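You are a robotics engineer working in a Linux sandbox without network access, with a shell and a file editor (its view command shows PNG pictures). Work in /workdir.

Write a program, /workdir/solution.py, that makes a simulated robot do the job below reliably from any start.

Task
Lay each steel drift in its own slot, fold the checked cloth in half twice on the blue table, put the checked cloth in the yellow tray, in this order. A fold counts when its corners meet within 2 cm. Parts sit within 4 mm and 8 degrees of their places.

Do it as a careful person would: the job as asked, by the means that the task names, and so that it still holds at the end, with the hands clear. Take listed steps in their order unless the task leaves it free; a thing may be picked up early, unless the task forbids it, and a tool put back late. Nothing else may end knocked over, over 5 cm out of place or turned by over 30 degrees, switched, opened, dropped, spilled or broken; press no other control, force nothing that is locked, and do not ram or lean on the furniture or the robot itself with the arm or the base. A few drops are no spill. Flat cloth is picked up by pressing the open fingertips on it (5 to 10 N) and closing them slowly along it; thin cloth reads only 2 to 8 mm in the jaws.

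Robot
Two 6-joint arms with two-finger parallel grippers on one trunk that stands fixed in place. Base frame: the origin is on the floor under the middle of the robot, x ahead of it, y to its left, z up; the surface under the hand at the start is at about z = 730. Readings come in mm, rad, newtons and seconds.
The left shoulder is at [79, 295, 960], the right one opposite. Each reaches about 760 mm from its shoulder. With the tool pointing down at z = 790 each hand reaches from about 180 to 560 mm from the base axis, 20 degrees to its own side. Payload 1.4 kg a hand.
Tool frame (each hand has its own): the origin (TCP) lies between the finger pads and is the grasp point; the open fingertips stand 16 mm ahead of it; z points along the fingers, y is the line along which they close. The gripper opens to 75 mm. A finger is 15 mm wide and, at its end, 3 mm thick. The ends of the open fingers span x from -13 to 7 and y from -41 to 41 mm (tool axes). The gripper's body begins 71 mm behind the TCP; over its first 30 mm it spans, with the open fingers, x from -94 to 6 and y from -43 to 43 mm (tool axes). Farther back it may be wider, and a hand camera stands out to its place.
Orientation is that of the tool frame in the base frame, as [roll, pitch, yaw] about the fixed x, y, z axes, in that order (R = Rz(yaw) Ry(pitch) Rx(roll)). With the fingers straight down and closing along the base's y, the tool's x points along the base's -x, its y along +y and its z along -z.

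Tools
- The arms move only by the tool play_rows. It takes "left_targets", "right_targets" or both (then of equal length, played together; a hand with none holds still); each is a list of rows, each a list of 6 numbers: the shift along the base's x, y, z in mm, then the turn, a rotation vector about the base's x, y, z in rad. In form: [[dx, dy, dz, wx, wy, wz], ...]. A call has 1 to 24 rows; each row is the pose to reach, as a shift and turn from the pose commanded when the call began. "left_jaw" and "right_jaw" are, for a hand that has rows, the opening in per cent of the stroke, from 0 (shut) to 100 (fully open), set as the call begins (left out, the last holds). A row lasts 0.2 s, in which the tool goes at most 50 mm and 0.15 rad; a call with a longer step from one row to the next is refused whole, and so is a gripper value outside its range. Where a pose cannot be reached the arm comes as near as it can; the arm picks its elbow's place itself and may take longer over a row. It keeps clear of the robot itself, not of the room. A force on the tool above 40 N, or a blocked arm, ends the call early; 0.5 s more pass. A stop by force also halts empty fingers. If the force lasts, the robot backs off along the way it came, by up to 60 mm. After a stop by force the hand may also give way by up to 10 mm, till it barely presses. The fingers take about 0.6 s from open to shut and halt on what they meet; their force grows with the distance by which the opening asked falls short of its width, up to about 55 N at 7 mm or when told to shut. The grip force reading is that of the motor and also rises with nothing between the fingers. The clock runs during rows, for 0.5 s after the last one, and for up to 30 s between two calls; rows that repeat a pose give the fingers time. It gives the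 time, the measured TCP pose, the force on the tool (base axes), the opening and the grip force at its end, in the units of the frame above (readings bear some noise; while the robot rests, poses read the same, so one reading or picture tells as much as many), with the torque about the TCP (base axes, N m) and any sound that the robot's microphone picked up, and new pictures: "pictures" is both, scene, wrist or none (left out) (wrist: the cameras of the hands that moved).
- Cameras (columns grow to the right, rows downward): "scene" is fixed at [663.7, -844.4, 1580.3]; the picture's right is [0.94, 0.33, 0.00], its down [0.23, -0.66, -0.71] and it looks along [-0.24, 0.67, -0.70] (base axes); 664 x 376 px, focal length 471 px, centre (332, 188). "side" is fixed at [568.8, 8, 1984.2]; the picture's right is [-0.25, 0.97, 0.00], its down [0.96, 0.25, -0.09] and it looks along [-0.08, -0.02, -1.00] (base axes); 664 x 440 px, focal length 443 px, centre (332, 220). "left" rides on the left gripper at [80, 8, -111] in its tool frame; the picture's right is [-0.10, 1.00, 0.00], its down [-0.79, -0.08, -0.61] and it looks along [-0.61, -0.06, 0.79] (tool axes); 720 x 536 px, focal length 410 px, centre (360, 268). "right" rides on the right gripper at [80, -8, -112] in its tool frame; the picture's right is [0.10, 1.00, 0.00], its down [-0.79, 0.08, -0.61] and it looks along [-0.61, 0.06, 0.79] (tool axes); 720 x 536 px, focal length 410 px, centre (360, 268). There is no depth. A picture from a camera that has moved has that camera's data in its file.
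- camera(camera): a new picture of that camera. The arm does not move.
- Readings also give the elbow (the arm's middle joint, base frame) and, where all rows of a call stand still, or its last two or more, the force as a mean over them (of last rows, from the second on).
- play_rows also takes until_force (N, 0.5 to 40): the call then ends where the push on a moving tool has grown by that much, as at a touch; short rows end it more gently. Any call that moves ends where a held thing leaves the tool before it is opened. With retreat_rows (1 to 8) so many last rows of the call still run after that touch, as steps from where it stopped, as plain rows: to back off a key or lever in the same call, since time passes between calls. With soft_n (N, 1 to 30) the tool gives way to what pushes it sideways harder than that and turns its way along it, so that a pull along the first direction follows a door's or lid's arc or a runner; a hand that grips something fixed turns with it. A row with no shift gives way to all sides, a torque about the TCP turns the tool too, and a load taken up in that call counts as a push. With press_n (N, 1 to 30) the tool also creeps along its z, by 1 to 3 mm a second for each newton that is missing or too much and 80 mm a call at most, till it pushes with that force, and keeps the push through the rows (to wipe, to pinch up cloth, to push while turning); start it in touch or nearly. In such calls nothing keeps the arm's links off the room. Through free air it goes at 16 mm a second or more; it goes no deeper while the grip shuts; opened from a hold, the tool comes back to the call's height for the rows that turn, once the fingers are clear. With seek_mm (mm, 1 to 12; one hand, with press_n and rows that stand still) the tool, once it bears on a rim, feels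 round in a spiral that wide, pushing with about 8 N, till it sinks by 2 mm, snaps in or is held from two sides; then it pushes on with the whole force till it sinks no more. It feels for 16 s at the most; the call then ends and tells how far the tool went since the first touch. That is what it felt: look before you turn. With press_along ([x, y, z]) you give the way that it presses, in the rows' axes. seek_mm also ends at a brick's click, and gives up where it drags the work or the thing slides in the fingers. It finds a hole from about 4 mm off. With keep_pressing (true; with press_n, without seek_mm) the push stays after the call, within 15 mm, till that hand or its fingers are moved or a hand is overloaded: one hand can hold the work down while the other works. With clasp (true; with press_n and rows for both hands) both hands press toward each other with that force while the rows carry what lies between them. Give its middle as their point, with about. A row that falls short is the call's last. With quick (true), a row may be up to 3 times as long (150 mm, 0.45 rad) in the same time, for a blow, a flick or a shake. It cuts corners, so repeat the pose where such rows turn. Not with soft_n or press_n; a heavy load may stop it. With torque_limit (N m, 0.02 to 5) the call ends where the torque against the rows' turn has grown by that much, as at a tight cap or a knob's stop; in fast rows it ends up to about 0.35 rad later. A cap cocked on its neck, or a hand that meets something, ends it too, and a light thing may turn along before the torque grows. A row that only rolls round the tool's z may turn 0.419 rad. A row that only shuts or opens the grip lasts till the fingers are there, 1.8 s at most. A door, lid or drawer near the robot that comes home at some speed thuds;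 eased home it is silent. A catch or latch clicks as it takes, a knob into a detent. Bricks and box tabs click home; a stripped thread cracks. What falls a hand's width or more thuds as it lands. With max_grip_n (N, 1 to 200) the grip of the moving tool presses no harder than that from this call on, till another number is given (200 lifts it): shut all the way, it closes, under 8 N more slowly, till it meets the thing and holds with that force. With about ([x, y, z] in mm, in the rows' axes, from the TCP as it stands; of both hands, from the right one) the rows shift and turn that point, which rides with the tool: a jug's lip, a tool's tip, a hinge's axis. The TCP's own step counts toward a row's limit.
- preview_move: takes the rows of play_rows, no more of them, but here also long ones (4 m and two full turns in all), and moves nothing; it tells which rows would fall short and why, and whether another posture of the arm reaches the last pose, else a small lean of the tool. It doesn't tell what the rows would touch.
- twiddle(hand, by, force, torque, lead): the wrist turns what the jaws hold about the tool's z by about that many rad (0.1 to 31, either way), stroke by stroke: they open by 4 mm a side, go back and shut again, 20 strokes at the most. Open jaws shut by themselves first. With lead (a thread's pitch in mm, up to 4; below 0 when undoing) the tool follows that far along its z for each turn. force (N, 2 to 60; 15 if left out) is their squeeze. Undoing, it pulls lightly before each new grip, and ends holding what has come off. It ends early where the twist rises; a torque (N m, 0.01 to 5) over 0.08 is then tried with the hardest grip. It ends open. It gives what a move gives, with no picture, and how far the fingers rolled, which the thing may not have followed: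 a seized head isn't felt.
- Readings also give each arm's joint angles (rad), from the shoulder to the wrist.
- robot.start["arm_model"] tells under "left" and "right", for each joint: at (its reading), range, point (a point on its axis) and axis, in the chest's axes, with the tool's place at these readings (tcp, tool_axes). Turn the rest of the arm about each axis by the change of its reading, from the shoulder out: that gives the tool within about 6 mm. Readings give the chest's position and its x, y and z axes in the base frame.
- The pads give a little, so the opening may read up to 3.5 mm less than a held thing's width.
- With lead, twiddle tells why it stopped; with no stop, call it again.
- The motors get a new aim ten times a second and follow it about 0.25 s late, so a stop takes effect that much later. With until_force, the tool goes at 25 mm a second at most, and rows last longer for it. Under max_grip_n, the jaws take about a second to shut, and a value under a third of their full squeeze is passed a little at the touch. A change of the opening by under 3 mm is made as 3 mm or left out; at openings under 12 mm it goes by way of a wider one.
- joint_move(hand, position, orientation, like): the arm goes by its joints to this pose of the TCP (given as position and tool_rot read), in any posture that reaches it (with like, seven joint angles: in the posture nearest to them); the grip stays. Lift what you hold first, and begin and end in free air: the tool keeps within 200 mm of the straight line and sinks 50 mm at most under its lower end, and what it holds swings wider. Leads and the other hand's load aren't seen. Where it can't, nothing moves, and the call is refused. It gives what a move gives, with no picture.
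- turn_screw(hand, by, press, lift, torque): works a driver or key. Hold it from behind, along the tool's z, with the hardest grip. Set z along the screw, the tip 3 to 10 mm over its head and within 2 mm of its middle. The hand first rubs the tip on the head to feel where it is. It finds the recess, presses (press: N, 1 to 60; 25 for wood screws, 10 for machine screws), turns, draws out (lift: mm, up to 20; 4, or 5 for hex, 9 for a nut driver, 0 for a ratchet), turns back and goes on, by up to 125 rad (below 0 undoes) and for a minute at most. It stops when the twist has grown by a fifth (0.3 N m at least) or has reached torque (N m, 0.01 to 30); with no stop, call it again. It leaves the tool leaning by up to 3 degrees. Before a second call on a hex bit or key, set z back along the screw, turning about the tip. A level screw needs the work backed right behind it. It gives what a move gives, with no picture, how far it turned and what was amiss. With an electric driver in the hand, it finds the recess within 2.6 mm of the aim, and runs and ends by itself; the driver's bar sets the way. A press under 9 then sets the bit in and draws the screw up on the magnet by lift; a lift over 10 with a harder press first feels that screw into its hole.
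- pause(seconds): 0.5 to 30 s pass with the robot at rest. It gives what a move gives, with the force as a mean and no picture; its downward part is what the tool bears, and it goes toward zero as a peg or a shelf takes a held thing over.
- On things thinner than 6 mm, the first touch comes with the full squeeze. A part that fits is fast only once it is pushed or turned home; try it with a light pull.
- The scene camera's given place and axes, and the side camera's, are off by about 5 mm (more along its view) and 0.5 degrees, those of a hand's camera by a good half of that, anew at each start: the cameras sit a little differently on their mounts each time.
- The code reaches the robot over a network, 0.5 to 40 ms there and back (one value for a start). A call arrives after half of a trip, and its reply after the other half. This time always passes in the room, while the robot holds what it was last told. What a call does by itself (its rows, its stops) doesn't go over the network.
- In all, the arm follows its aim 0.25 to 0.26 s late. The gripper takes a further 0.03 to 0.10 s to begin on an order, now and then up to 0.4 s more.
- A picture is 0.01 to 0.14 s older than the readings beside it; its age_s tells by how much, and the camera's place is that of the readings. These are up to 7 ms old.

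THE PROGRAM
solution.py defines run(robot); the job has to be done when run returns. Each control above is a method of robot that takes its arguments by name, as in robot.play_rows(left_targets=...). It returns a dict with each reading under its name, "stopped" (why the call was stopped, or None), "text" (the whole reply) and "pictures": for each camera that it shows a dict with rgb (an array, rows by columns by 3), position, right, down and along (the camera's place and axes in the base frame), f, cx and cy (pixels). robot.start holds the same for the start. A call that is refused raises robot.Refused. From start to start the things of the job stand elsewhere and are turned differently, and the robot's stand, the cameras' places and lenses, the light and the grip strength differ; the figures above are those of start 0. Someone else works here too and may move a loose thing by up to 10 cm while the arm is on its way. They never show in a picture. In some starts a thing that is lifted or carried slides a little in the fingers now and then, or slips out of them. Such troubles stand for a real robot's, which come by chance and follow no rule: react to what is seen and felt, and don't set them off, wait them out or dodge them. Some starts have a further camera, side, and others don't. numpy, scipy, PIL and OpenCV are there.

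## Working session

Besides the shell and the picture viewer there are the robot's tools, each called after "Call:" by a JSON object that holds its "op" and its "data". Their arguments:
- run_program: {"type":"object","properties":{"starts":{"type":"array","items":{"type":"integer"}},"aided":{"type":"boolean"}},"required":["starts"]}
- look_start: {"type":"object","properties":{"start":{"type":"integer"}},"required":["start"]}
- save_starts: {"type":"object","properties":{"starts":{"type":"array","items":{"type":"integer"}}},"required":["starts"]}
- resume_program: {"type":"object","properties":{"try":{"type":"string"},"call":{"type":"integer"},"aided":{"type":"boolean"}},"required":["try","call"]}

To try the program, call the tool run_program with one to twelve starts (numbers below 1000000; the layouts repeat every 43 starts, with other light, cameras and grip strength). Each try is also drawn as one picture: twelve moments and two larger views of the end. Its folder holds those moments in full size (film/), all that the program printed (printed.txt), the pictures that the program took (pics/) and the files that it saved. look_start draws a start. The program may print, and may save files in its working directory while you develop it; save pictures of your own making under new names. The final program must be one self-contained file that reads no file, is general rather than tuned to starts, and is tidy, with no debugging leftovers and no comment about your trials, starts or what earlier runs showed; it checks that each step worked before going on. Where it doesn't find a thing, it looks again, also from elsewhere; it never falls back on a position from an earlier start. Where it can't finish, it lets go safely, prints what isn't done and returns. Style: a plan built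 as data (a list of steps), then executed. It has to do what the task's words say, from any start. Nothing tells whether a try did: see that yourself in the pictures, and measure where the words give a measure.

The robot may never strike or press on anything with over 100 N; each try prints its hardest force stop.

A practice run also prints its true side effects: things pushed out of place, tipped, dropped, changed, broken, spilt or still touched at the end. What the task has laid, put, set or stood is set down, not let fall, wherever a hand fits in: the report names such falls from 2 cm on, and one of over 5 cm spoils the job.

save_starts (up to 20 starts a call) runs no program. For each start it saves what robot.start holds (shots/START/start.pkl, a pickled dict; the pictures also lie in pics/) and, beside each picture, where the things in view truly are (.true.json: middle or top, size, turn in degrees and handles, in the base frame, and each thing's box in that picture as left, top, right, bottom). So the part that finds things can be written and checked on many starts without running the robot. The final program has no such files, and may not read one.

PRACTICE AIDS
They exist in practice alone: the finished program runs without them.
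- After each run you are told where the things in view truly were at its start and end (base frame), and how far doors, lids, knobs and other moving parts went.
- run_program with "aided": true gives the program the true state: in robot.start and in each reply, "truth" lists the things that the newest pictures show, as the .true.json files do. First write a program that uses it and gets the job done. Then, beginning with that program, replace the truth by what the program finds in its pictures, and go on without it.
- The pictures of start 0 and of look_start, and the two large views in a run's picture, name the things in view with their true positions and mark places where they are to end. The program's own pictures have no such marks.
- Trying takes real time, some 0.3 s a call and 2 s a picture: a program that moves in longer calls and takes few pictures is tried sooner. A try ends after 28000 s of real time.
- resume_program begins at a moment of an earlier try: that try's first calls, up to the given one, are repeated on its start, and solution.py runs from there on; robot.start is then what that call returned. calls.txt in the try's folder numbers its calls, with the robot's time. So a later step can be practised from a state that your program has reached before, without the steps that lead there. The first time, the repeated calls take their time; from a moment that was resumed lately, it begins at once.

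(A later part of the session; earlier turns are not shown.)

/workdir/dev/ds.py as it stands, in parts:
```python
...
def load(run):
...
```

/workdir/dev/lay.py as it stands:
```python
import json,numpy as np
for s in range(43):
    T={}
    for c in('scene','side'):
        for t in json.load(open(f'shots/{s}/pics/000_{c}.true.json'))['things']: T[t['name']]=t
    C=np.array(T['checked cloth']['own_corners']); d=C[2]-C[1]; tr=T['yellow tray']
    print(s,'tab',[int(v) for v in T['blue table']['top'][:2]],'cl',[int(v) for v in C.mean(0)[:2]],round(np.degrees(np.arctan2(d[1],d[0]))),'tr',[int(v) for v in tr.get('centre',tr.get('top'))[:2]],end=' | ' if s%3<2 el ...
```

```bash
cd /workdir && cat src/50_board.py src/55_drifts.py
```

```text
# ---------------------------------------------------------------- finding the board and the drifts

Drift = namedtuple("Drift", "name length pin slot")
DRIFTS = [Drift("tiny", 62, 2.5, -96), Drift("stubby", 84, 3.3, -48), Drift("short", 106, 4.1, 0),
          Drift("medium", 128, 5.1, 48), Drift("long", 150, 5.7, 96)]
HEX_CORNER, HEX_FLAT, PIN_LENGTH = 9.24, 8.0, 24.2
SLOT_FLOOR, SLOT_DEPTH = TABLE + 16.0, 8.0
BOARD_SIZE = np.array([168.0, 227.0])


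def brackets():
    """The edges and the solid blocks of the brackets that form the slots, in the board's frame."""
    edges, blocks = [], []
    for drift in DRIFTS:
        end = drift.length / 2 + 1.4
        plan = np.array([(18, -14), (end + 4, -14), (end + 4, 14), (18, 14),
                         (18, 10), (end, 10), (end, -10), (18, -10)])
        for side in (-1, 1):
            low, high = (np.c_[plan * [side, 1] + [0, drift.slot], np.full(8, z)] for z in (0, SLOT_DEPTH))
            for k in range(8):
                edges += [*pieces(low[k - 1], low[k], 14), *pieces(high[k - 1], high[k], 14), [low[k], high[k]]]
            blocks += [np.vstack([low[k], high[k]]) for k in ([0, 1, 6, 7], [1, 2, 5, 6], [2, 3, 4, 5])]
    return np.array(edges), np.array(blocks)


BRACKET_EDGES, BRACKET_BLOCKS = brackets()


def spot_board(table, scene):
    """The board's rough pose: where a fixed picture best matches the pattern of its brackets."""
    light = sample(scene.log.mean(2), scene.project(PLAN_VIEW + np.float32([0, 0, SLOT_FLOOR + 6 - TABLE])))
    light = light - blur(light, 4)
    best = (0.0, None)
    for yaw in np.radians(np.arange(-180, 180, 3)):
        pattern = np.zeros((141, 141), np.float32)
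        for block in flat_pose([0, 0, 0], yaw)(BRACKET_BLOCKS):
            fill(pattern, block[:, 1::-1] / CELL + 70)
        match = cv2.matchTemplate(light, blur(pattern, 1) - blur(pattern, 4), cv2.TM_CCOEFF_NORMED)
        _, score, _, cell = cv2.minMaxLoc(match * table.top[70:-70, 70:-70])
        if score > best[0]:
            best = (score, flat_pose(at(point_of(np.add(cell, 70)), SLOT_FLOOR), yaw))
    return best


def fit_board(view, board, sigma, hidden=None):
    """Shift and turn the camera till the brackets fit. Returns its pose, the covariance and the contrast."""
    edges, blocks = board(BRACKET_EDGES), board(BRACKET_BLOCKS)

    def outline(x):
        seen = view.seen_from(view.pose.moved(x))
        solid = view.blank()
        for block in seen.project(blocks):
            fill(solid, block)
        segments = seen.project(edges)
        inner, outer = (sample(solid.astype(np.float32), segments.mean(1) + side * normals(segments))
                        for side in (1.8, -1.8))
        use = (abs(inner - outer) > 0.95) & seen.shows(edges, hidden).all(1)
        use &= norm(segments[:, 1] - segments[:, 0]) > 4
        return edges[use], (inner - outer)[use]

    step, covariance, _, found = fit_edges(view, outline, lambda x, e: view.seen_from(view.pose.moved(x)).project(e),
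                                           sigma)
    return view.pose.moved(step), covariance, found.mean() if len(found) > 25 else 0.0


def drift_corners(drift):
    """Rings of six corners along the drift; its x axis points to the pin."""
    half, turn = drift.length / 2, np.arange(6) * np.pi / 3
    rings = [(-half, 0.75), (3 - half, 1), (half - PIN_LENGTH - 6, 1), (half - PIN_LENGTH, 0.65)]
    return np.array([np.c_[np.full(6, x), HEX_CORNER * scale * np.cos(turn), HEX_CORNER * scale * np.sin(turn)]
                     for x, scale in rings])


def drift_edges(drift, eye):
    """The edges of a drift that show from the point eye, given in its own frame."""
    rings, half = drift_corners(drift), drift.length / 2
    outward = np.cross(np.roll(rings[:-1], -1, 1) - rings[:-1], rings[1:] - rings[:-1])
    front = np.vstack([[eye[0] < -half] * 6, ((eye - rings[:-1]) * outward).sum(2) > 0,
                       [eye[0] > half - PIN_LENGTH] * 6])
    edges = [[rings[i, k], rings[i, (k + 1) % 6]] for i in range(4) for k in range(6) if front[i:i + 2, k].any()]
    for i in range(3):
        for k in range(6):
            if front[i + 1, k] or front[i + 1, k - 1]:
                edges += list(pieces(rings[i, k], rings[i + 1, k], 14))
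    turn = np.arctan2(eye[2], eye[1]) + np.arange(-2, 7) * np.pi / 4
    tip = np.c_[np.full(9, half), drift.pin * np.cos(turn), drift.pin * np.sin(turn)]
    for k in (0, 4):
        edges += list(pieces(tip[k] - [PIN_LENGTH - 3, 0, 0], tip[k], 11))
    return np.array(edges + [tip[k:k + 2] for k in range(8 if eye[0] > half else 4)])


def cover(view, drift, pose, mask):
    """Paint a drift's outline into a mask of this picture."""
    rings = drift_corners(drift)
    return fill(mask, view.project(pose(np.vstack([*rings, rings[3] + [PIN_LENGTH, 0, 0]]))))


Sighting = namedtuple("Sighting", "drift pose contrast evidence")


def fit_drift(view, drift, pose, sigma, search=1.0, above=0.0):
    """Fit a drift near this pose, by its edges above a height; sigma is for shifts and turns along its own axes."""
    def placed(x):
        return pose * Pose(x[:3], rot(x[3:]))

    def outline(x):
        edges = drift_edges(drift, placed(x).inv()(view.pose.p))
        edges = edges[(view.shows(placed(x)(edges)) & (placed(x)(edges)[..., 2] > above)).all(1)]
        return edges, np.zeros(len(edges))

    step, _, edges, found = fit_edges(view, outline, lambda x, e: view.project(placed(x)(e)), sigma, search=search)
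    if len(edges) < 10:
        return Sighting(drift, pose, 0.0, 0.0)
    along, half = edges[..., 0].mean(1), drift.length / 2
    parts = [along < 3.5 - half, (along > 3.5 - half) & (along < half - 31), abs(along - half + 27) < 4,
             along > half - 22]
    contrast = np.mean([found[part].mean() for part in parts if part.sum() > 2] or [0.0])
    return Sighting(drift, placed(step), contrast, norm(edges[:, 1] - edges[:, 0]) @ (found - 0.35))


def spot_bars(views, allowed, z):
    """Places in the plan view where these pictures show long parallel edges, as (pose, length), best first."""
    points = PLAN_VIEW + np.float32([0, 0, z - TABLE])
    flow, count = np.zeros(allowed.shape, np.complex64), np.zeros(allowed.shape, np.float32)
    for view in views:
        ray = points - view.pose.p
        shown = view.shows(points) & (-ray[..., 2] > 0.55 * norm(ray)) & allowed
        shown = cv2.erode(shown.astype(np.uint8), disk(1)) * (ray[..., 2] / norm(ray)) ** 4
        down, right = np.gradient(view.log - blur(view.log, 2.5), axis=(0, 1))
        uu, uv, vv = (sample(blur((a * b).mean(2), 1.2), view.project(points))
                      for a, b in ((right, right), (right, down), (down, down)))
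        u, v = np.moveaxis(np.add(*(np.gradient(view.project(points), axis=k) * 1j ** k for k in (0, 1))), 2, 0)
        slope = 2 * (uu * u * u + 2 * uv * u * v + vv * v * v) / (abs(u) ** 2 + abs(v) ** 2 + 1e-9)
        flow += shown * slope / (abs(slope) + 0.018 ** 2)
        count += shown
    if not count.any():
        return
    cells = np.argwhere(count)[:, ::-1]
    middle, size = (cells.min(0) + cells.max(0)) / 2, int(norm(np.ptp(cells, axis=0))) + 2
    flow /= np.maximum(count, 1e-6)
    cost = np.where(count, 0.2, 0.05)
    for _ in range(20):
        best = (8.0, None, None)
        for yaw in np.radians(np.arange(0, 180, 5)):
            turn = rot(UP * -yaw)[:2, :2]
            back = np.c_[turn, middle - turn @ [size / 2, size / 2]]
            gain = cv2.warpAffine((-(flow * np.exp(-2j * yaw)).real - cost).astype(np.float32), back, (size, size),
                                  flags=cv2.WARP_INVERSE_MAP | cv2.INTER_LINEAR)
            for drift in DRIFTS:
                _, score, _, cell = cv2.minMaxLoc(cv2.boxFilter(gain, -1, (9, int(drift.length / CELL) | 1),
                                                                normalize=False))
                if score > best[0]:
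                    best = (score, flat_pose(at(point_of(back @ [*cell, 1]), z), yaw), drift.length)
        if best[1] is None:
            return
        yield best[1:]
        taken = (abs(best[1].inv()(points)[..., :2]) < [best[2] / 2 + 12, 22]).all(2)
        flow[taken], cost[taken] = 0, 0.6


def identify(view, bar, length, drifts):
    """The drift, and its way round, that fits this bar best; None if none fits."""
    loose = [0.3, 0.01, 0.003] if bar.p[2] < TABLE + HEX_FLAT + 2 else [3, 0.2, 0.08]
    tries = [fit_drift(view, drift, bar * flat_pose([0, 0, 0], turn),
                       [7 + abs(drift.length - length) / 4, 3.5, *loose, 0.04])
             for drift in drifts if abs(drift.length - length) < 50 for turn in (0, np.pi)]
    seen = max(tries, key=lambda sighting: sighting.evidence, default=None)
    return seen if seen and seen.contrast > 0.46 and seen.evidence > 0.55 * seen.drift.length else None


def resting_poses(drift):
    """How a drift can lie at its slot: flat, with its butt up on a bracket, or with its pin up on one."""
    half, poses = drift.length / 2, []
    for pivot, slope, shift in ((0, 0, 0), (half - 30, 7 / (drift.length - 30), -3),
                                (-half, -drift.pin / drift.length, 3)):
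        pivot = np.array([pivot, 0, -HEX_FLAT])
        poses.append(Pose(pivot + [shift, 0, 0], rot([0, slope, 0])) * Pose(-pivot, np.eye(3)))
    return poses


# ---------------------------------------------------------------- handling the drifts

NEAR_FOCUS, MID_FOCUS, FAR_FOCUS = np.array([[-24.0, 0, 94], [-40, 0, 150], [-45, 0, 220]])
CARRY = TABLE + 42


def dip_of(drift):
    """The slope at which a drift goes into its slot."""
    return 0.01 + 15 / drift.length


def spine(drift, pose, count=7):
    return pose(np.linspace(-0.5, 0.5, count)[:, None] * [drift.length, 0, 0])


def aligned(hand, held, centre, axis):
    """The hand pose nearest to this one that puts the held drift's middle at centre, along the line axis."""
    now = (hand * held).R[:, 0]
    turn = np.cross(now, axis * np.sign(now @ axis))
    R = rot(unit(turn) * np.arcsin(norm(turn))) @ hand.R
    return Pose(centre - R @ held.p, R)


class Workbench:
    """The board and the drifts, worked by the left hand."""

    def __init__(self, rig):
        self.rig, self.arm = rig, rig.left
        self.loose, self.laid = {}, []
        self.board = self.cloth = None

    def find_board(self):
        for focus in (MID_FOCUS, FAR_FOCUS, NEAR_FOCUS):
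            self.rig.park(*self.rig.arms)
            scene = self.rig.scene()
            self.cloth = cv2.dilate(cloth_mask(self.rig.table, scene).astype(np.uint8), disk(5)) > 0
            board = spot_board(self.rig.table, scene)[1]
            view = self.rig.look_at(self.arm, board.p, focus)
            if view:
                camera, _, contrast = fit_board(view, board, [6, 6, 0.5, 0.001, 0.001, 0.03])
                if contrast > 0.55:
                    board = view.pose * camera.inv() * board
                    self.board = flat_pose(at(board.p, SLOT_FLOOR), board.yaw)
                    return
        raise Trouble("the board with the slots is not to be seen")

    def slot(self, drift):
        return self.board * flat_pose([0, drift.slot, HEX_FLAT], 0)

    def without_laid(self, view):
        view = copy.copy(view)
        view.hidden = view.hidden.copy()
        for drift in self.laid:
            cover(view, drift, self.slot(drift), view.hidden)
        return view

    def slot_in(self, view, drift, pose, spread):
        """The slot of a drift that is at this pose, where the picture shows it; None if it does not."""
        hidden = cv2.dilate(cover(view, drift, pose, self.without_laid(view).hidden), disk(2))
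        camera, _, contrast = fit_board(view, self.board, np.repeat([2.5, 0.008], 3) * spread, hidden)
        return view.pose * camera.inv() * self.slot(drift) if contrast > 0.55 else None

    def survey(self, effort):
        """Look over the left part of the table for loose drifts; with more effort from elsewhere and farther round."""
        rig, table = self.rig, self.rig.table
        corner = np.array([table.near_corner[0], table.far_corner[1]])
        spots = [corner + spot for spot in ((200, -170), (60, -160), (60, -320), (200, -330))]
        spots += [self.board.p[:2] + [0, y] for y in (-70, 70)] * (effort > 0)
        spots += [corner + (x, -480) for x in (220, 80)] * (effort > 1)
        yaws = np.roll([0.0, -0.6, 0.6], -effort)
        views = [rig.look_at(self.arm, at(spot, TABLE), MID_FOCUS if effort % 2 else FAR_FOCUS, yaws) for spot in spots]
        views = [self.without_laid(view) for view in views if view]
        top = table.holds(PLAN_VIEW, -25) & (PLAN_VIEW[..., :2] < table.far_corner - 18).all(2)
        on_board = (abs(self.board.inv()(PLAN_VIEW)[..., :2]) < BOARD_SIZE / 2 + 25).all(2)
        box = [[[x, y, z] for x in (-87, 87) for y in (-117, 117) for z in (-16, 1)]]
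        self.loose = {}
        for allowed, z, solids in ((top & ~self.cloth, TABLE, box), (on_board, SLOT_FLOOR + 4, BRACKET_BLOCKS),
                                   (self.cloth & (effort > 0), TABLE + 1, box)):
            masked = [self.without_laid(view) for view in views]
            for view in masked:
                for solid in view.project(self.board(solids)):
                    fill(view.hidden, solid)
                view.hidden = cv2.dilate(view.hidden, disk(1))
            for bar, length in spot_bars(masked, allowed, z + HEX_FLAT):
                if len(self.loose) + len(self.laid) == len(DRIFTS) and all(
                        seen.evidence > seen.drift.length for seen in self.loose.values()):
                    return
                around = bar([[x, y, 0] for x in np.linspace(-length / 2 - 12, length / 2 + 12, 5) for y in (-9, 9)])
                view = max(views, key=lambda view: view.shows(around).sum() - norm(view.pose.p - bar.p) / 100)
                self.note(identify(view, bar, length, [drift for drift in DRIFTS if drift not in self.laid]))

    def note(self, seen):
        if seen and seen.evidence > getattr(self.loose.get(seen.drift), "evidence", 0):
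            self.loose[seen.drift] = seen

    def find(self, drift):
        """The drift as a close look shows it just now."""
        for effort in range(-1, 4):
            if effort >= 0:
                self.survey(effort)
                dbg('survey', effort, [(d.name, round(s.evidence / d.length, 1)) for d, s in self.loose.items()])
            if drift in self.loose:
                pose = self.loose.pop(drift).pose
                yaws = sorted(wrap(pose.yaw + np.array([0, np.pi])), key=abs)
                view = self.rig.look_at(self.arm, pose.p, NEAR_FOCUS,
                                        [yaw + turn for turn in (0, -0.4, 0.4, 1.2, -1.2) for yaw in yaws])
                seen = view and identify(self.without_laid(view), flat_pose(pose.p, pose.yaw), drift.length,
                                         [other for other in DRIFTS if other not in self.laid])
                dbg('hover', drift.name, seen and (seen.drift.name, round(seen.contrast, 2), round(seen.evidence / seen.drift.length, 1)))
                if seen and seen.drift is drift:
                    return seen
                self.note(seen)
        raise Trouble(f"the {drift.name} drift is not to be found")

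    def slot_tilts(self, drift):
        """Tilts at which the hand may take this drift so as to reach its slot."""
        slot = self.slot(drift)
        return [tilt - dip_of(drift) for tilt in np.arange(0.35, 0.82, 0.05) if self.rig.reaches(
            self.arm, tips_at(slot.p + [6, 0, 20], wrap(slot.yaw, np.pi), tilt), bend=0.75)][:4]

    def grasp(self, pose, tilts, skews=(0.0,)):
        """A hand pose that takes a drift lying at this pose, by choice with its butt toward the camera."""
        point = pose([-5, 0, 0])
        for skew in skews:
            for yaw in pose.yaw + skew + np.array([0, np.pi]):
                for tilt in tilts:
                    hand = tips_at(at(point, max(point[2] - HEX_FLAT, TABLE) + 6 * abs(np.sin(tilt))), yaw, tilt)
                    if self.rig.reaches(self.arm, hand, hand.shifted(UP * 45)):
                        return hand
        return None

    def holds(self):
        return 9 < self.arm.opening < 24

    def pick(self, seen, hand):
        """Take the drift and lift it. Returns its pose in the hand, or None."""
        rig, arm = self.rig, self.arm
        rig.travel(arm, hand.shifted(UP * 45), hand.shifted(UP * 22), jaw=40, hold=1)
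        rig.settle({arm: hand.shifted(UP * 22)}, 1.5, 2)
        rig.move({arm: [hand]}, pace=8, hold=1)
        rig.press({arm: hand}, -1.5 * UP, rows=2)
        if arm.pose.p[2] > hand.p[2] + 6:
            return None
        rig.stay([arm], 5, jaw=0, max_grip_n=200)
        if not self.holds():
            return None
        held = arm.pose.inv() * seen.pose
        held = aligned(held, flat_pose([0, 0, 0], 0), held.p * [1, 0, 1], unit(held.R[:, 0] * [1, 0, 1]))
        arm.load = 0.018 * (seen.drift.length - 26)
        rig.move({arm: [hand.shifted(UP * max(CARRY + HEX_FLAT - seen.pose.p[2], 22))]}, pace=15)
        return held if self.holds() else None

    def let_go(self):
        arm = self.arm
        arm.load = 0.0
        self.rig.play({arm: [arm.read] * 2})
        self.rig.stay([arm], 4, jaw=max(30, arm.opening + 8))
        self.rig.move({arm: [arm.pose.shifted(UP * np.clip(TABLE + 75 - arm.pose.p[2], 10, 50))]}, pace=12)

    def set_down(self, pose):
        """Carry what is held to where the hand has this pose, and stand it on the table."""
        self.rig.travel(self.arm, pose.shifted(UP * (CARRY - TABLE)), pace=25)
        if self.holds():
            self.rig.move({self.arm: [pose]}, pace=8)
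            self.rig.press({self.arm: pose}, -1.5 * UP, rows=2)

    def turn_round(self, seen):
        """Move a drift that lies awkwardly to a free place where it can be taken for its slot."""
        drift, table = seen.drift, self.rig.table
        hand = self.grasp(seen.pose, (0.2, 0.1, 0.3, 0.0, 0.4, -0.1, 0.5, 0.6, -0.2, -0.3), (0, 0.2, -0.2, 0.45, -0.45))
        if hand is None:
            raise Trouble(f"the {drift.name} drift is out of reach")
        others = np.vstack([spine(other, s.pose) for other, s in self.loose.items()]
                           + [PLAN_VIEW[self.cloth][::20], self.board(BRACKET_BLOCKS[:, 0])])
        places = [flat_pose([table.near_corner[0] + x, table.far_corner[1] - y, TABLE + HEX_FLAT], yaw)
                  for x in (90, 130, 170) for y in range(130, 380, 40) for yaw in (0, -0.7, 0.7, -1.4, 1.4)]
        tilts = self.slot_tilts(drift)
        for place in sorted(places, key=lambda place: -min(norm(spine(drift, place)[:, None] - others).min(), 70)):
            turn = place.yaw - heading(-hand.R[:, 0])
            lying = flat_pose(place.p, seen.pose.yaw + turn)
            goal = lying * flat_pose(seen.pose.p, seen.pose.yaw).inv() * hand
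            if self.rig.reaches(self.arm, goal, goal.shifted(UP * 45)) and self.grasp(lying, tilts):
                if self.pick(seen, hand):
                    self.set_down(goal)
                    self.loose[drift] = seen._replace(pose=lying)
                return self.let_go()
        raise Trouble(f"there is no room to turn the {drift.name} drift")

    def insert(self, drift, held):
        """Carry the held drift to its slot, dip its near end in and draw it to the slot's end."""
        rig, arm, slot = self.rig, self.arm, self.slot(drift)
        hand = flat_pose([0, 0, 0], wrap(slot.yaw, np.pi) - heading(-arm.pose.R[:, 0])) * arm.pose
        ahead, dip = np.sign(slot.R[0, 0]), dip_of(drift)

        def goal(along, lift):
            sloped = aligned(hand, held, slot([ahead * along, 0, 0]), slot.R @ [ahead * np.cos(dip), 0, np.sin(dip)])
            tip = (sloped * held)([drift.length / 2, 0, 0])[2] - drift.pin
            lowest = min((sloped * held)(drift_corners(drift))[..., 2].min(), tip)
            return sloped.shifted(UP * (slot.p[2] - HEX_FLAT + lift - lowest))

        above = goal(6, CARRY - SLOT_FLOOR - 3)
        if not rig.reaches(arm, above, goal(5, 0), bend=0.4):
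            return False
        rig.travel(arm, above, pace=25, hold=2)
        for spread in (1, 2, 3):
            if not self.holds():
                return False
            view = rig.snap(arm)
            seen = max((fit_drift(view, drift, arm.pose * held * Pose([0, 0, 0], rot([roll, 0, 0])),
                                  [3, 0.5, 1.5, 0.1, 0.04, 0.01], spread) for roll in (0, np.pi / 6)),
                       key=lambda sighting: sighting.evidence)
            found = self.slot_in(view, drift, seen.pose, spread)
            dbg('ins', drift.name, seen.contrast, bool(found), (arm.pose * held).step_to(seen.pose) * DEG)
            slot = found or slot
            if found and seen.contrast > 0.42:
                held = arm.pose.inv() * seen.pose
                break
        if not rig.reaches(arm, goal(5, 10), goal(5, 0), bend=0.35):
            return False
        rig.move({arm: [goal(5, 10), goal(5, 0)]}, pace=5, hold=1)
        for along, pull, weight in ((4, 0, 2), (-1.4, 4, 1.5), (-1.4, 5, 0.5)):
            if self.holds():
                rig.press({arm: goal(along, 0)}, slot.R @ [-ahead * pull, 0, -weight], rows=3)
        return True

    def seated(self, drift):
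        """Whether a look at its slot shows the drift lying flat in it."""
        if drift in self.laid:
            self.laid.remove(drift)
        for yaws in ((0, -0.4, 0.4), (0.5, -0.5, 0)):
            view = self.rig.look_at(self.arm, self.slot(drift).p, NEAR_FOCUS, yaws)
            slot = view and self.slot_in(view, drift, self.slot(drift), 1.5)
            if not slot:
                continue
            fits = [fit_drift(view, drift, slot * flat_pose([0, 0, 0], turn) * pose,
                              [3.5 if pose.p.any() else 1.5, 1, 0.02, 0.002, 0.0002, 0.015], above=slot.p[2] - 1)
                    for pose in resting_poses(drift) for turn in (0, np.pi)]
            flat, best = (max(some, key=lambda sighting: sighting.contrast) for some in (fits[:2], fits))
            dbg('seated', drift.name, flat.contrast, best.contrast, slot.inv()(flat.pose.p))
            if flat.contrast > max(0.55, best.contrast - 0.015) and norm(flat.pose.p - slot.p) < 3.2:
                self.laid.append(drift)
                return True
        if slot and best.contrast > 0.5:
            self.loose[drift] = best
        return False

    def lay(self, drift, insist):
        """Get this drift into its slot. Unless told to insist, leave one that lies awkwardly for later."""
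        if drift in self.laid and self.seated(drift):
            return
        for _ in range(8 if insist else 3):
            seen = self.find(drift)
            hand = self.grasp(seen.pose, self.slot_tilts(drift))
            if hand is None and not insist:
                self.loose[drift] = seen
                return
            if hand is None:
                self.turn_round(seen)
                continue
            held = self.pick(seen, hand)
            dbg('picked', bool(held), self.arm.opening)
            inserted = held and self.insert(drift, held)
            if held and not inserted and self.holds():
                self.set_down(hand)
            self.let_go()
            if inserted and self.seated(drift):
                return
        if insist:
            raise Trouble(f"the {drift.name} drift will not go into its slot")
```

```bash
cd /workdir && cat src/60_cloth.py dev/rec.py dev/e16.py dev/ld.py dev/lm.py dev/fake.py; ls dev runs
```

```text
# ---------------------------------------------------------------- the cloth

def plan_colours(table, view, z=TABLE + 1):
    """The picture as a plan view, in log colours measured from those of the bare table."""
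    points = PLAN_VIEW + np.float32([0, 0, z - TABLE])
    colours, shown = sample(view.log, view.project(points)), view.shows(points)
    bare = shown & (table.weight > 0)
    return (colours - np.median(colours[bare if bare.any() else shown], 0)) * shown[..., None]


def largest(mask, worth):
    count, labels = cv2.connectedComponents(mask.astype(np.uint8))
    sums = np.bincount(labels.ravel(), (worth * mask).ravel(), count)
    return (labels == sums.argmax()) & (sums.max() > 0)


def cloth_mask(table, view):
    red, green, blue = np.moveaxis(plan_colours(table, view), 2, 0)
    mask = ((2 * red - 2 * green + blue > 0.36) & table.holds(PLAN_VIEW, -5)).astype(np.uint8)
    mask = cv2.morphologyEx(cv2.morphologyEx(mask, cv2.MORPH_CLOSE, disk(2)), cv2.MORPH_OPEN, disk(3))
    return largest(mask, red - green > 0.45)


def outline_of(mask):
    contours = cv2.findContours(mask.astype(np.uint8), cv2.RETR_EXTERNAL, cv2.CHAIN_APPROX_NONE)[0]
    return point_of(max(contours, key=len)[:, 0])


def four_corners(outline):
    """Corners of a four-sided outline: near right, far right, far left, near left."""
    box = cv2.boxPoints(cv2.minAreaRect(outline.astype(np.float32))).astype(float)
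    turn = np.arctan2(*(box - box.mean(0)).T[::-1])
    box = box[np.argsort(turn)]
    lines = []
    for a, b in zip(box, np.roll(box, -1, 0)):
        along = unit(b - a)
        out = np.array([along[1], -along[0]])
        t, depth = (outline - a) @ along / norm(b - a), (a - outline) @ out
        vx, vy, x, y = cv2.fitLine(outline[(abs(t - 0.5) < 0.4) & (depth < 35)].astype(np.float32),
                                   cv2.DIST_HUBER, 0, 0.01, 0.01).ravel()
        lines.append([-vy, vx, vx * y - vy * x])
    lines = np.array(lines)
    return np.array([np.linalg.solve(lines[[i - 1, i], :2], lines[[i - 1, i], 2]) for i in range(4)])


def pinch(rig, goals, opening, force=7.0):
    """Press the open fingertips on the cloth and close them. Tells which hands hold cloth."""
    rig.move({arm: [pose.shifted(UP * 70), pose.shifted(UP * 25)] for arm, pose in goals.items()}, jaw=opening)
    low = {arm: pose.shifted(UP * 10) for arm, pose in goals.items()}
    rig.move({arm: [pose] for arm, pose in low.items()}, hold=1)
    rig.settle(low, 1.5, 2)
    rig.press(goals, -UP * (force - 2))
    rig.stay(goals, 8, jaw=0, max_grip_n=60)
    return {arm: arm.opening > 1.5 for arm in goals}


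import pickle, time
np.set_printoptions(suppress=True, precision=2, linewidth=200)
class Rec:
    def __init__(s, robot):
        s.r = robot; s.start = robot.start; s.Refused = robot.Refused; s.log = [('start', {}, robot.start)]; s.truth = {}; s.note(robot.start)
    def note(s, o):
        for t in o.get('truth') or []: s.truth[t['name']] = t
        s.last = o
    def __getattr__(s, name):
        def f(**k):
            o = getattr(s.r, name)(**k); s.log.append((name, k, o)); s.note(o)
            if o.get('stopped'): print('  STOP', len(s.log) - 1, o['stopped'])
            if 'out of reach' in o['text']: print('  REACH', len(s.log) - 1)
            return o
        return f
    def save(s): pickle.dump(s.log, open('log.pkl', 'wb'))
    @property
    def n(s): return len(s.log) - 1
DEG = np.array([1, 1, 1, 57.3, 57.3, 57.3])
import os
def dump_rig(rig, name='rig.pkl'):
    def enc(o):
        if isinstance(o, Pose): return ('Pose', o.p, o.R)
        if isinstance(o, (list, tuple)): return [enc(x) for x in o]
        return o
    pickle.dump([{k: enc(v) for k, v in vars(o).items()} for o in rig.arms + [rig.table]], open(name, 'wb'))
def load_rig(R, path):
    def dec(o):
        if isinstance(o, tuple): return Pose(*o[1:])
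        if isinstance(o, list): return [dec(x) for x in o]
        return o
    objs = [object.__new__(c) for c in (Arm, Arm, Table)]
    for o, d in zip(objs, pickle.load(open(path, 'rb'))): vars(o).update({k: dec(v) for k, v in d.items()})
    rig = object.__new__(Rig); rig.robot = R; rig.left, rig.right = rig.arms = objs[:2]; rig.table = objs[2]; rig.pictures = {}
    return rig
def ticket(name):
    for i in range(1000):
        try: os.mkdir(f'/workdir/dev/tickets/{name}_{i}'); return i
        except FileExistsError: pass
def run(robot):
    R = Rec(robot)
    try: go(R)
    finally: R.save()
DBG = []
def dbg(*a):
    DBG.append(' '.join(str(np.round(x, 2) if isinstance(x, (float, np.floating)) else np.round(x, 1) if isinstance(x, np.ndarray) else x) for x in (REC[0].n if REC else 0,) + a))
    open('dbg.txt', 'a').write(DBG[-1] + '\n')
REC = []
def run(robot):
    R = Rec(robot); REC.append(R)
    try: go(R)
    finally: R.save()
def go(R):
    rig = Rig(R); calibrate(rig); dump_rig(rig); B = Workbench(rig); B.find_board(); dbg('board', B.board.p, B.board.yaw)
    for insist in (False, True):
        for d in DRIFTS[::-1]: B.lay(d, insist)
    rig.park(*rig.arms); dump_rig(rig, 'rig2.pkl'); dbg('done')
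import pickle,glob,sys,time
for f in sorted(glob.glob('/workdir/src/[1-8]*.py')): exec(open(f).read())
exec(open('/workdir/dev/rec.py').read())
import pickle,sys,cv2,numpy as np
# usage: lm.py run ncols idx[:cam] ...
log=pickle.load(open(sys.argv[1]+'/log.pkl','rb'))
ims=[]
for a in sys.argv[3:]:
    i,_,cam=a.partition(':'); i=int(i)
    for c,p in log[i][2]['pictures'].items():
        if cam and c!=cam: continue
        if not cam and c in('scene','side'): continue
        im=np.zeros((400,640,3),np.uint8); r=p['rgb'][:,:,::-1]
        if c in('scene','side'):
            X=np.array([500,-130,730.]); q=X-p['position']; u=p['f']*(q@p['right'])/(q@p['along'])+p['cx']; v=p['f']*(q@p['down'])/(q@p['along'])+p['cy']
            k=2.4; im=cv2.warpAffine(r,np.array([[k,0,320-k*u],[0,k,200-k*v]]),(640,400),flags=cv2.INTER_CUBIC)
        else: im=r[:400,40:680].copy()
        cv2.putText(im,f'{i} {c}',(5,25),0,0.9,(0,255,0),2); ims.append(im)
n=int(sys.argv[2])
while len(ims)%n: ims.append(ims[0]*0)
cv2.imwrite('dev/m1.png',np.vstack([np.hstack(ims[i:i+n]) for i in range(0,len(ims),n)]))
# dry run of go() with a fake rig that only checks reach
exec(open('dev/ld.py').read()); exec(open(sys.argv[1]).read())
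log=pickle.load(open('runs/014_start3/log.pkl','rb'))
class FR:
    Refused=Exception; n=0; truth={'checked cloth':{'own_corners':np.zeros((4,3))}}
    def camera(s,**k): pass
RIG=load_rig(None,'runs/014_start3/rig.pkl')
def Rig(R):
    rig=RIG
    def move(goals,**k):
        for a,ps in goals.items():
            bad=[i for i,p in enumerate(ps) if a.joints_for(p,.2) is None]
            if bad: print('unreachable',a.name,bad,[ps[i].p for i in bad])
    rig.move=move; rig.settle=rig.press=rig.stay=lambda *a,**k:None; rig.scene=lambda:None
    return rig
calibrate=dump_rig=lambda *a:None; ticket=lambda n:0; cloth_mask=outline_of=lambda *a:None
DRY=True;Q=[np.array([[307.,-211],[617,-162],[568,150],[257,101]]),np.array([460,25])+np.array([[-157,-79],[157,-79],[157,79],[-157,79]])@rot(UP*-.52)[:2,:2].T]
four_corners=lambda o:Q.pop(0)
go(FR())
dev:
a.txt
b.txt
base.py
c.txt
ds.py
e1.py
e10.py
e11.py
e12.py
e13.py
e14.py
e15.py
e16.py
e2.py
e3.py
e4.py
e5.py
e6.py
e7.py
e8.py
e9.py
edge.py
fake.py
fr.py
kin.py
lay.py
ld.py
lm.py
m1.png
m2.png
mont.py
rec.py
reg.py
replay.py
summ.py
summ.txt
summ2.py
t1.py
t10.py
t11.py
t12.py
t13.py
t14.py
t15.py
t16.py
t17.py
t18.py
t19.py
t2.py
t20.py
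t21.py
t22.py
t23.py
t24.py
t25.py
t26.py
t27.py
t28.py
t29.py
t3.py
t4.py
t5.py
t6.py
t7.py
t8.py
t9.py
tc.py
tickets
vis.py

runs:
004_start0
005_start26
006_start1
006_start26
006_start6
007_start0
008_start0
009_start0
010_start0
011_start0
012_start0
013_start128
013_start171
013_start214
013_start257
013_start42
013_start85
014_start132
014_start3
014_start46
014_start89
015_start21
015_start27
015_start3
015_start7
016_start21
016_start27
016_start3
016_start7
017_start3
017_start46
017_start50
017_start7
018_start3
018_start46
018_start50
018_start7
019_start0
020_start0
020_start15
020_start21
021_start15
021_start21
021_start33
022_start12
022_start15
022_start27
022_start37
023_start15
024_start0
024_start20
024_start28
024_start3
024_start32
024_start37
```

```bash
cd /workdir && cat dev/e13.py dev/tc.py; python3 dev/lay.py
```

```text
def way(a): return np.array([np.cos(a), np.sin(a)])
def leaned(p, yaw, tilt, toward, lean):
    R = rot(at(way(toward - np.pi / 2), 0) * lean) @ hand_pose(p, yaw, tilt).R
    return Pose(p - R @ TIP, R)
def fit(a, p, yaw, tilt, toward, lean):
    for l in sorted(np.arange(-.3, 1, .05), key=lambda l: abs(l - lean)):
        pose = leaned(p, yaw, tilt, toward, l)
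        if a.joints_for(pose, .3) is not None:
            if abs(l - lean) > .06 and DRY: print('  lean', a.name, p, lean, round(l, 2))
            return pose
    return leaned(p, yaw, tilt, toward, lean)
DRY = False
def go(R):
    k = ticket('g'); W2, F2, SH = [(60, 5, 0), (60, 5, 28), (52, 8, 25), (70, 8, 30)][k]; print('variant', k)
    rig = Rig(R); calibrate(rig); dump_rig(rig); L, Rr = rig.arms; W = 55; HALF = 132
    def truth(tag):
        c = np.array(R.truth['checked cloth']['own_corners']); print(R.n, tag, (c - c[0])[1:, :2].astype(int).tolist(), R.truth['checked cloth'].get('top_z'), int(norm(c[:, None] - c).max()), L.opening, Rr.opening)
    def play(rows, **o): rig.move({a: [r[a] for r in rows] for a in rig.arms}, **o)
    C = four_corners(outline_of(cloth_mask(rig.table, rig.scene())))
    t0 = heading(C[1] - C[0] + C[2] - C[3]); M = C.mean(0)
    def row(M, t, s, h, lean): return {a: fit(a, at(M + s * way(t) + a.side * HALF * way(t + np.pi / 2), 731 + h), t - np.pi / 2, .1, t, lean) for a in rig.arms}
    pinch(rig, row(M, t0, 0, 0, 0), W)
    N = np.array([460, 25]); t = np.radians(60)
    play([row(M, t0, 0, 80, 0), row(M, t0, 0, 170, 0.2), row(N, (t + t0) / 2, 40, 170, .4), row(N, t, 115, 170, .5)], pace=15, hold=3)
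    play([row(N, t, s, h, l) for s, h, l in [(105, 135, .5), (65, 120, .5), (-5, 60, .5), (-60, 14, .45), (-80, 12, .45)]], pace=15)
    rig.stay(rig.arms, 4, jaw=20)
    play([row(N, t, -103, 22, .35), row(N, t, -90, 120, 0)], pace=15); rig.park(*rig.arms); sc = rig.scene(); truth('fold1'); dump_rig(rig, 'rig2.pkl')
    C = four_corners(outline_of(cloth_mask(rig.table, sc))); M = C.mean(0); d = [C[1] - C[0] + C[2] - C[3], C[3] - C[0] + C[2] - C[1]]
    t0 = wrap(heading(max(d, key=norm)), np.pi)
    def row(M, t, s, h, lean): return {a: fit(a, at(M + s * way(t) + a.side * 63 * way(t + np.pi / 2), 731 + h), t - a.side * np.pi / 2, .47, t, lean) for a in rig.arms}
    u = np.sort((C - M) @ way(t0)); u0 = u[:2].mean() - 9 + W2 / 2
    play([row(M, t0, u0, 70, 0), row(M, t0, u0, 25, 0)], jaw=W2); low = row(M, t0, u0, 10, 0); play([low], hold=1); rig.settle(low, 1.5, 2)
    rig.press(row(M, t0, u0, 0, 0), F2); rig.stay(rig.arms, 1, pictures='wrist')
    rig.press(row(M, t0, u0 + SH, 0, 0), F2, rows=3, jaw=0, max_grip_n=60); rig.stay(rig.arms, 3, pictures='both'); truth('pinched')
    play([row(M, t0, u0 + SH, 30, 0), row(M, t0, u0 + SH + 20, 70, 0)], pace=15, pictures='both'); truth('lifted')
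    e = u[2:].mean(); s0 = u0 + SH
    play([row(M, t0, s0 + (e - 35 - s0) * f, h, 0) for f, h in ((.3, 115), (.5, 125), (.7, 95), (.88, 45), (1, 16))], pace=15, pictures='both'); truth('down')
    rig.stay(rig.arms, 4, jaw=20)
    play([row(M, t0, e + 15, 12, 0), row(M, t0, e + 25, 40, 0), row(M, t0, e, 120, 0)], pace=12); rig.park(*rig.arms); sc = rig.scene(); truth('fold2'); dump_rig(rig, 'rig3.pkl')
import pickle,sys,numpy as np
for run in sys.argv[1:]:
    log=pickle.load(open(run+'/log.pkl','rb')); last=None; print(run)
    for i,(n,k,o) in enumerate(log):
        for t in o.get('truth') or []:
            if t['name']=='checked cloth':
                c=np.array(t['own_corners']).astype(int)
                if last is None or abs(c-last).max()>2: print(' ',i,' '.join(','.join(map(str,x)) for x in c),t.get('top_z'))
                last=c
0 tab [545, -15] cl [494, -94] 8 tr [422, -390] | 1 tab [545, 35] cl [487, -34] 7 tr [429, -353] | 2 tab [595, -15] cl [518, -72] 8 tr [495, -387]
3 tab [545, 35] cl [437, -30] 9 tr [479, -329] | 4 tab [595, 35] cl [516, -30] 11 tr [560, -338] | 5 tab [545, -15] cl [521, -91] 6 tr [504, -377]
6 tab [545, -15] cl [487, -84] 7 tr [534, -403] | 7 tab [545, 35] cl [450, -38] 3 tr [461, -355] | 8 tab [595, 35] cl [564, -28] 2 tr [587, -342]
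9 tab [545, 35] cl [487, -34] 7 tr [568, -346] | 10 tab [595, -15] cl [537, -84] 7 tr [522, -403] | 11 tab [595, 35] cl [548, -40] 8 tr [542, -329]
12 tab [595, -15] cl [603, -86] 4 tr [562, -370] | 13 tab [595, 35] cl [537, -34] 7 tr [587, -355] | 14 tab [495, 35] cl [443, -48] 8 tr [374, -344]
15 tab [595, -65] cl [576, -138] 5 tr [439, -448] | 16 tab [595, 35] cl [506, -25] 10 tr [613, -318] | 17 tab [495, 35] cl [480, -16] 5 tr [390, -348]
18 tab [495, -15] cl [437, -84] 7 tr [510, -387] | 19 tab [495, 35] cl [476, -14] 14 tr [377, -344] | 20 tab [545, 85] cl [487, 15] 7 tr [602, -293]
21 tab [495, 35] cl [437, -34] 7 tr [471, -320] | 22 tab [545, -15] cl [487, -84] 7 tr [464, -406] | 23 tab [545, -65] cl [466, -125] 0 tr [386, -449]
24 tab [545, -15] cl [468, -83] 9 tr [429, -382] | 25 tab [545, -15] cl [494, -92] 8 tr [483, -386] | 26 tab [545, -15] cl [487, -84] 7 tr [488, -407]
27 tab [495, 35] cl [437, -34] 7 tr [396, -344] | 28 tab [545, -15] cl [473, -68] 4 tr [530, -381] | 29 tab [545, -15] cl [470, -66] 6 tr [483, -405]
30 tab [545, -15] cl [487, -84] 7 tr [502, -407] | 31 tab [545, -15] cl [487, -84] 7 tr [557, -367] | 32 tab [595, -65] cl [487, -137] 7 tr [566, -421]
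33 tab [595, 85] cl [588, 33] -1 tr [474, -305] | 34 tab [495, 85] cl [428, 27] 7 tr [400, -293] | 35 tab [545, 85] cl [467, 6] 8 tr [529, -282]
36 tab [595, 35] cl [519, -25] 5 tr [511, -344] | 37 tab [495, 35] cl [404, -37] 8 tr [476, -342] | 38 tab [545, 85] cl [471, 20] 7 tr [444, -292]
39 tab [595, 35] cl [582, -30] 6 tr [592, -336] | 40 tab [595, -15] cl [537, -84] 7 tr [541, -387] | 41 tab [545, -15] cl [487, -84] 7 tr [427, -397]
42 tab [545, 35] cl [467, -45] 7 tr [509, -340] | 
```

View /workdir/start0/pics/000_scene.png

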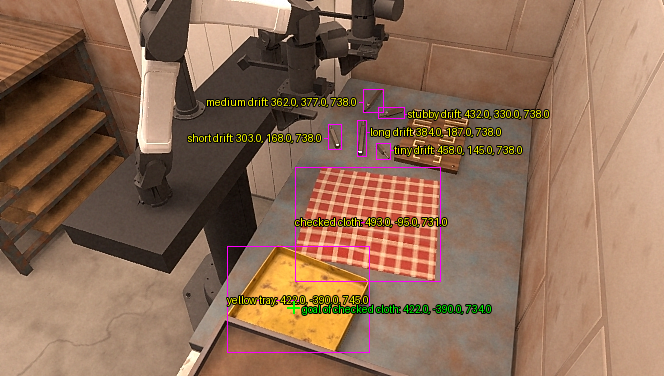

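```bash
cd /workdir && python3 - <<'E'
import json,pickle
t=json.load(open('shots/0/pics/000_scene.true.json')) if __import__('os').path.exists('shots/0/pics/000_scene.true.json') else None
import glob
print(glob.glob('shots/0/*'),glob.glob('shots/0/pics/*'))
t=t or json.load(open(glob.glob('shots/0/**/*scene*.true.json',recursive=True)[0]))
for x in (t if isinstance(t,list) else t.get('things',t)):
    if 'drift' not in x['name'] and 'slot' not in x['name']: print(x)
E
python3 - <<'E'
import pickle
log=pickle.load(open('/workdir/runs/024_start37/log.pkl','rb'))
print(log[-1][2]['text'][:900])
E
```

```text
['shots/0/start.pkl', 'shots/0/pics'] ['shots/0/pics/000_scene.png', 'shots/0/pics/000_left.json', 'shots/0/pics/000_left.png', 'shots/0/pics/000_side.true.json', 'shots/0/pics/000_scene.json', 'shots/0/pics/000_scene.true.json', 'shots/0/pics/000_right.true.json', 'shots/0/pics/000_right.png', 'shots/0/pics/000_left.true.json', 'shots/0/pics/000_side.json', 'shots/0/pics/000_right.json', 'shots/0/pics/000_side.png']
{'name': 'checked cloth', 'centre': [493.0, -95.0, 731.0], 'corners': [[361.0, -270.0, 731.0], [673.0, -228.0, 731.0], [628.0, 84.0, 731.0], [316.0, 38.0, 731.0]], 'top_z': 741.0, 'own_corners': [[316.0, 38.0, 731.0], [361.0, -270.0, 731.0], [673.0, -228.0, 731.0], [628.0, 84.0, 731.0]], 'lies_open': 1.0, 'box': [295, 167, 440, 281]}
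{'name': 'blue table', 'top': [545.0, -15.0, 730.0], 'size': [1000.0, 580.0], 'yaw': -90.0}
{'name': 'yellow tray', 'top': [422.0, -390.0, 734.0], 'size': [219.0, 219.0], 'yaw': -96.0}
{'name': 'yellow tray', 'centre': [422.0, -390.0, 745.0], 'size': [225.0, 225.0, 30.0], 'yaw': -96.0, 'tilt': 0, 'foot_top_z': [730.0, 760.0], 'box': [227, 246, 369, 352]}
time_s: 132.2
left_position: [199.0, 318.1, 794.9]
left_tool_rot: [-2.889, -0.023, -2.932]
left_ft_force: [-0.4, 0.1, 0.6]
left_wrist_torque: [-0.04, 0.01, -0.01]
left_gripper_width: 39.8
left_finger_force: 0.1
left_joint angles: [-0.372, 0.054, 0.0, 2.639, 0.511, 1.325, -0.168]
left_elbow: [92.0, 312.1, 1223.9]
left hand out of reach, approached as far as the arm can: row 21 (row 21: the arm would meet the robot's body; short by 3.0 mm and 0.105 rad)
right_position: [245.1, -338.6, 929.9]
right_tool_rot: [-3.114, 0.026, -3.136]
right_ft_force: [-0.2, -0.7, 0.5]
right_wrist_torque: [0.01, 0.03, -0.03]
right_gripper_width: 75.0
right_finger_force: 0.0
right_joint angles: [-0.15, -0.161, 0.0, 2.169, 1.103, 1.595, -0.155]
right_elbow: [37.9, -296.8, 1220.9]
left joints allow a turn about the tool's z of: [0.698, 0.0]
chest position: [-0.1, -0.0, 959.8]
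chest axes: [[1.0, 0.0, 0.0], [0.0, 1.
```

```bash
cd /workdir && for r in runs/018_*; do echo $r; cat $r/printed.txt | cut -c1-200; done; python3 - <<'E'
import pickle,glob
for r in sorted(glob.glob('/workdir/runs/018_*')):
    log=pickle.load(open(r+'/log.pkl','rb'))
    for t in log[-1][2].get('truth',[]):
        if t['name']=='checked cloth': print(len(log),t)
E
nproc; free -g | head -2; python3 -c "import mujoco" ; python3 -c "import numba"; which gcc g++ cc
```

```text
runs/018_start3
variant 1
  REACH 32
  REACH 34
36 fold1 [[268, -165], [271, -160], [-1, 1]] 747.0 316 20.5 19.8
44 pinched [[264, -164], [266, -160], [20, -48]] 751.0 310 0.0 5.9
45 lifted [[283, -122], [285, -117], [2, 1]] 820.0 308 0.0 5.6
46 down [[154, -36], [157, -32], [8, -5]] 770.0 161 0.0 5.6
50 fold2 [[149, -45], [152, -41], [7, -6]] 762.0 158 20.1 19.8
runs/018_start46
variant 3
  REACH 30
34 fold1 [[238, -194], [265, -160], [-1, 4]] 752.0 312 19.8 19.8
42 pinched [[200, -160], [224, -124], [1, 3]] 760.0 257 4.5 4.0
43 lifted [[180, -150], [204, -114], [1, 3]] 825.0 243 4.2 3.8
44 down [[11, -34], [35, 1], [0, 4]] 773.0 42 4.2 3.8
48 fold2 [[-14, -32], [19, -6], [38, -37]] 759.0 54 20.2 19.8
runs/018_start50
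variant 0
  REACH 31
33 fold1 [[200, -223], [264, -184], [1, -17]] 766.0 322 20.3 19.9
41 pinched [[224, -208], [257, -188], [2, -13]] 762.0 318 0.0 2.3
42 lifted [[237, -169], [268, -150], [6, -11]] 819.0 307 0.0 2.3
43 down [[202, -8], [234, 10], [66, 46]] 788.0 234 0.0 2.3
47 fold2 [[202, -8], [234, 10], [66, 48]] 789.0 234 19.9 20.3
runs/018_start7
variant 2
  REACH 32
  REACH 34
36 fold1 [[260, -162], [265, -158], [1, 1]] 761.0 309 20.3 20.3
44 pinched [[236, -139], [240, -135], [3, 5]] 757.0 275 16.8 1.8
45 lifted [[212, -132], [216, -128], [3, 3]] 821.0 261 16.1 1.8
46 down [[75, -30], [78, -25], [3, 4]] 771.0 86 16.4 1.8
50 fold2 [[50, -45], [54, -42], [29, -15]] 761.0 71 20.3 19.9
51 {'name': 'checked cloth', 'centre': [523.0, -10.0, 737.0], 'corners': [[541.0, -128.0, 731.0], [636.0, -1.0, 734.0], [511.0, 94.0, 733.0], [430.0, -41.0, 751.0]], 'top_z': 762.0, 'own_corners': [[484.0, 40.0, 749.0], [633.0, -5.0, 731.0], [636.0, -1.0, 734.0], [491.0, 34.0, 760.0]], 'lies_open': 0.27}
49 {'name': 'checked cloth', 'centre': [554.0, -26.0, 737.0], 'corners': [[540.0, -129.0, 731.0], [671.0, -48.0, 735.0], [558.0, 80.0, 750.0], [443.0, -28.0, 731.0]], 'top_z': 759.0, 'own_corners': [[633.0, -11.0, 748.0], [619.0, -43.0, 731.0], [652.0, -17.0, 731.0], [671.0, -48.0, 735.0]], 'lies_open': 0.27}
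48 {'name': 'checked cloth', 'centre': [486.0, -46.0, 743.0], 'corners': [[457.0, -141.0, 735.0], [592.0, -37.0, 731.0], [469.0, 44.0, 768.0], [358.0, -47.0, 731.0]], 'top_z': 789.0, 'own_corners': [[358.0, -47.0, 731.0], [560.0, -55.0, 731.0], [592.0, -37.0, 731.0], [424.0, 1.0, 734.0]], 'lies_open': 0.27}
51 {'name': 'checked cloth', 'centre': [573.0, -56.0, 736.0], 'corners': [[576.0, -182.0, 731.0], [692.0, -73.0, 733.0], [570.0, 55.0, 739.0], [465.0, -61.0, 750.0]], 'top_z': 761.0, 'own_corners': [[638.0, -31.0, 753.0], [688.0, -76.0, 731.0], [692.0, -73.0, 733.0], [667.0, -46.0, 734.0]], 'lies_open': 0.3}
2
               total        used        free      shared  buff/cache   available
Mem:               3           0           3           0           0           3Traceback (most recent call last):
  File "<string>", line 1, in <module>
    import numba
ModuleNotFoundError: No module named 'numba'
which: no gcc in (/usr/local/sbin:/usr/local/bin:/usr/sbin:/usr/bin:/sbin:/bin)
which: no g++ in (/usr/local/sbin:/usr/local/bin:/usr/sbin:/usr/bin:/sbin:/bin)
which: no cc in (/usr/local/sbin:/usr/local/bin:/usr/sbin:/usr/bin:/sbin:/bin)
```

```bash
cd /workdir && python3 -c "import mujoco; print(mujoco.__version__)"; python3 -m pip list 2>/dev/null | head -50
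```

```text
3.10.0
```

```bash
cd /workdir && python3 dev/lm.py runs/018_start46 3 41 42:left 43:left 44:left 44:scene 48:scene && python3 -c "
import cv2; im=cv2.imread('dev/m1.png'); print(im.shape)"
```

```text
(800, 1920, 3)
```

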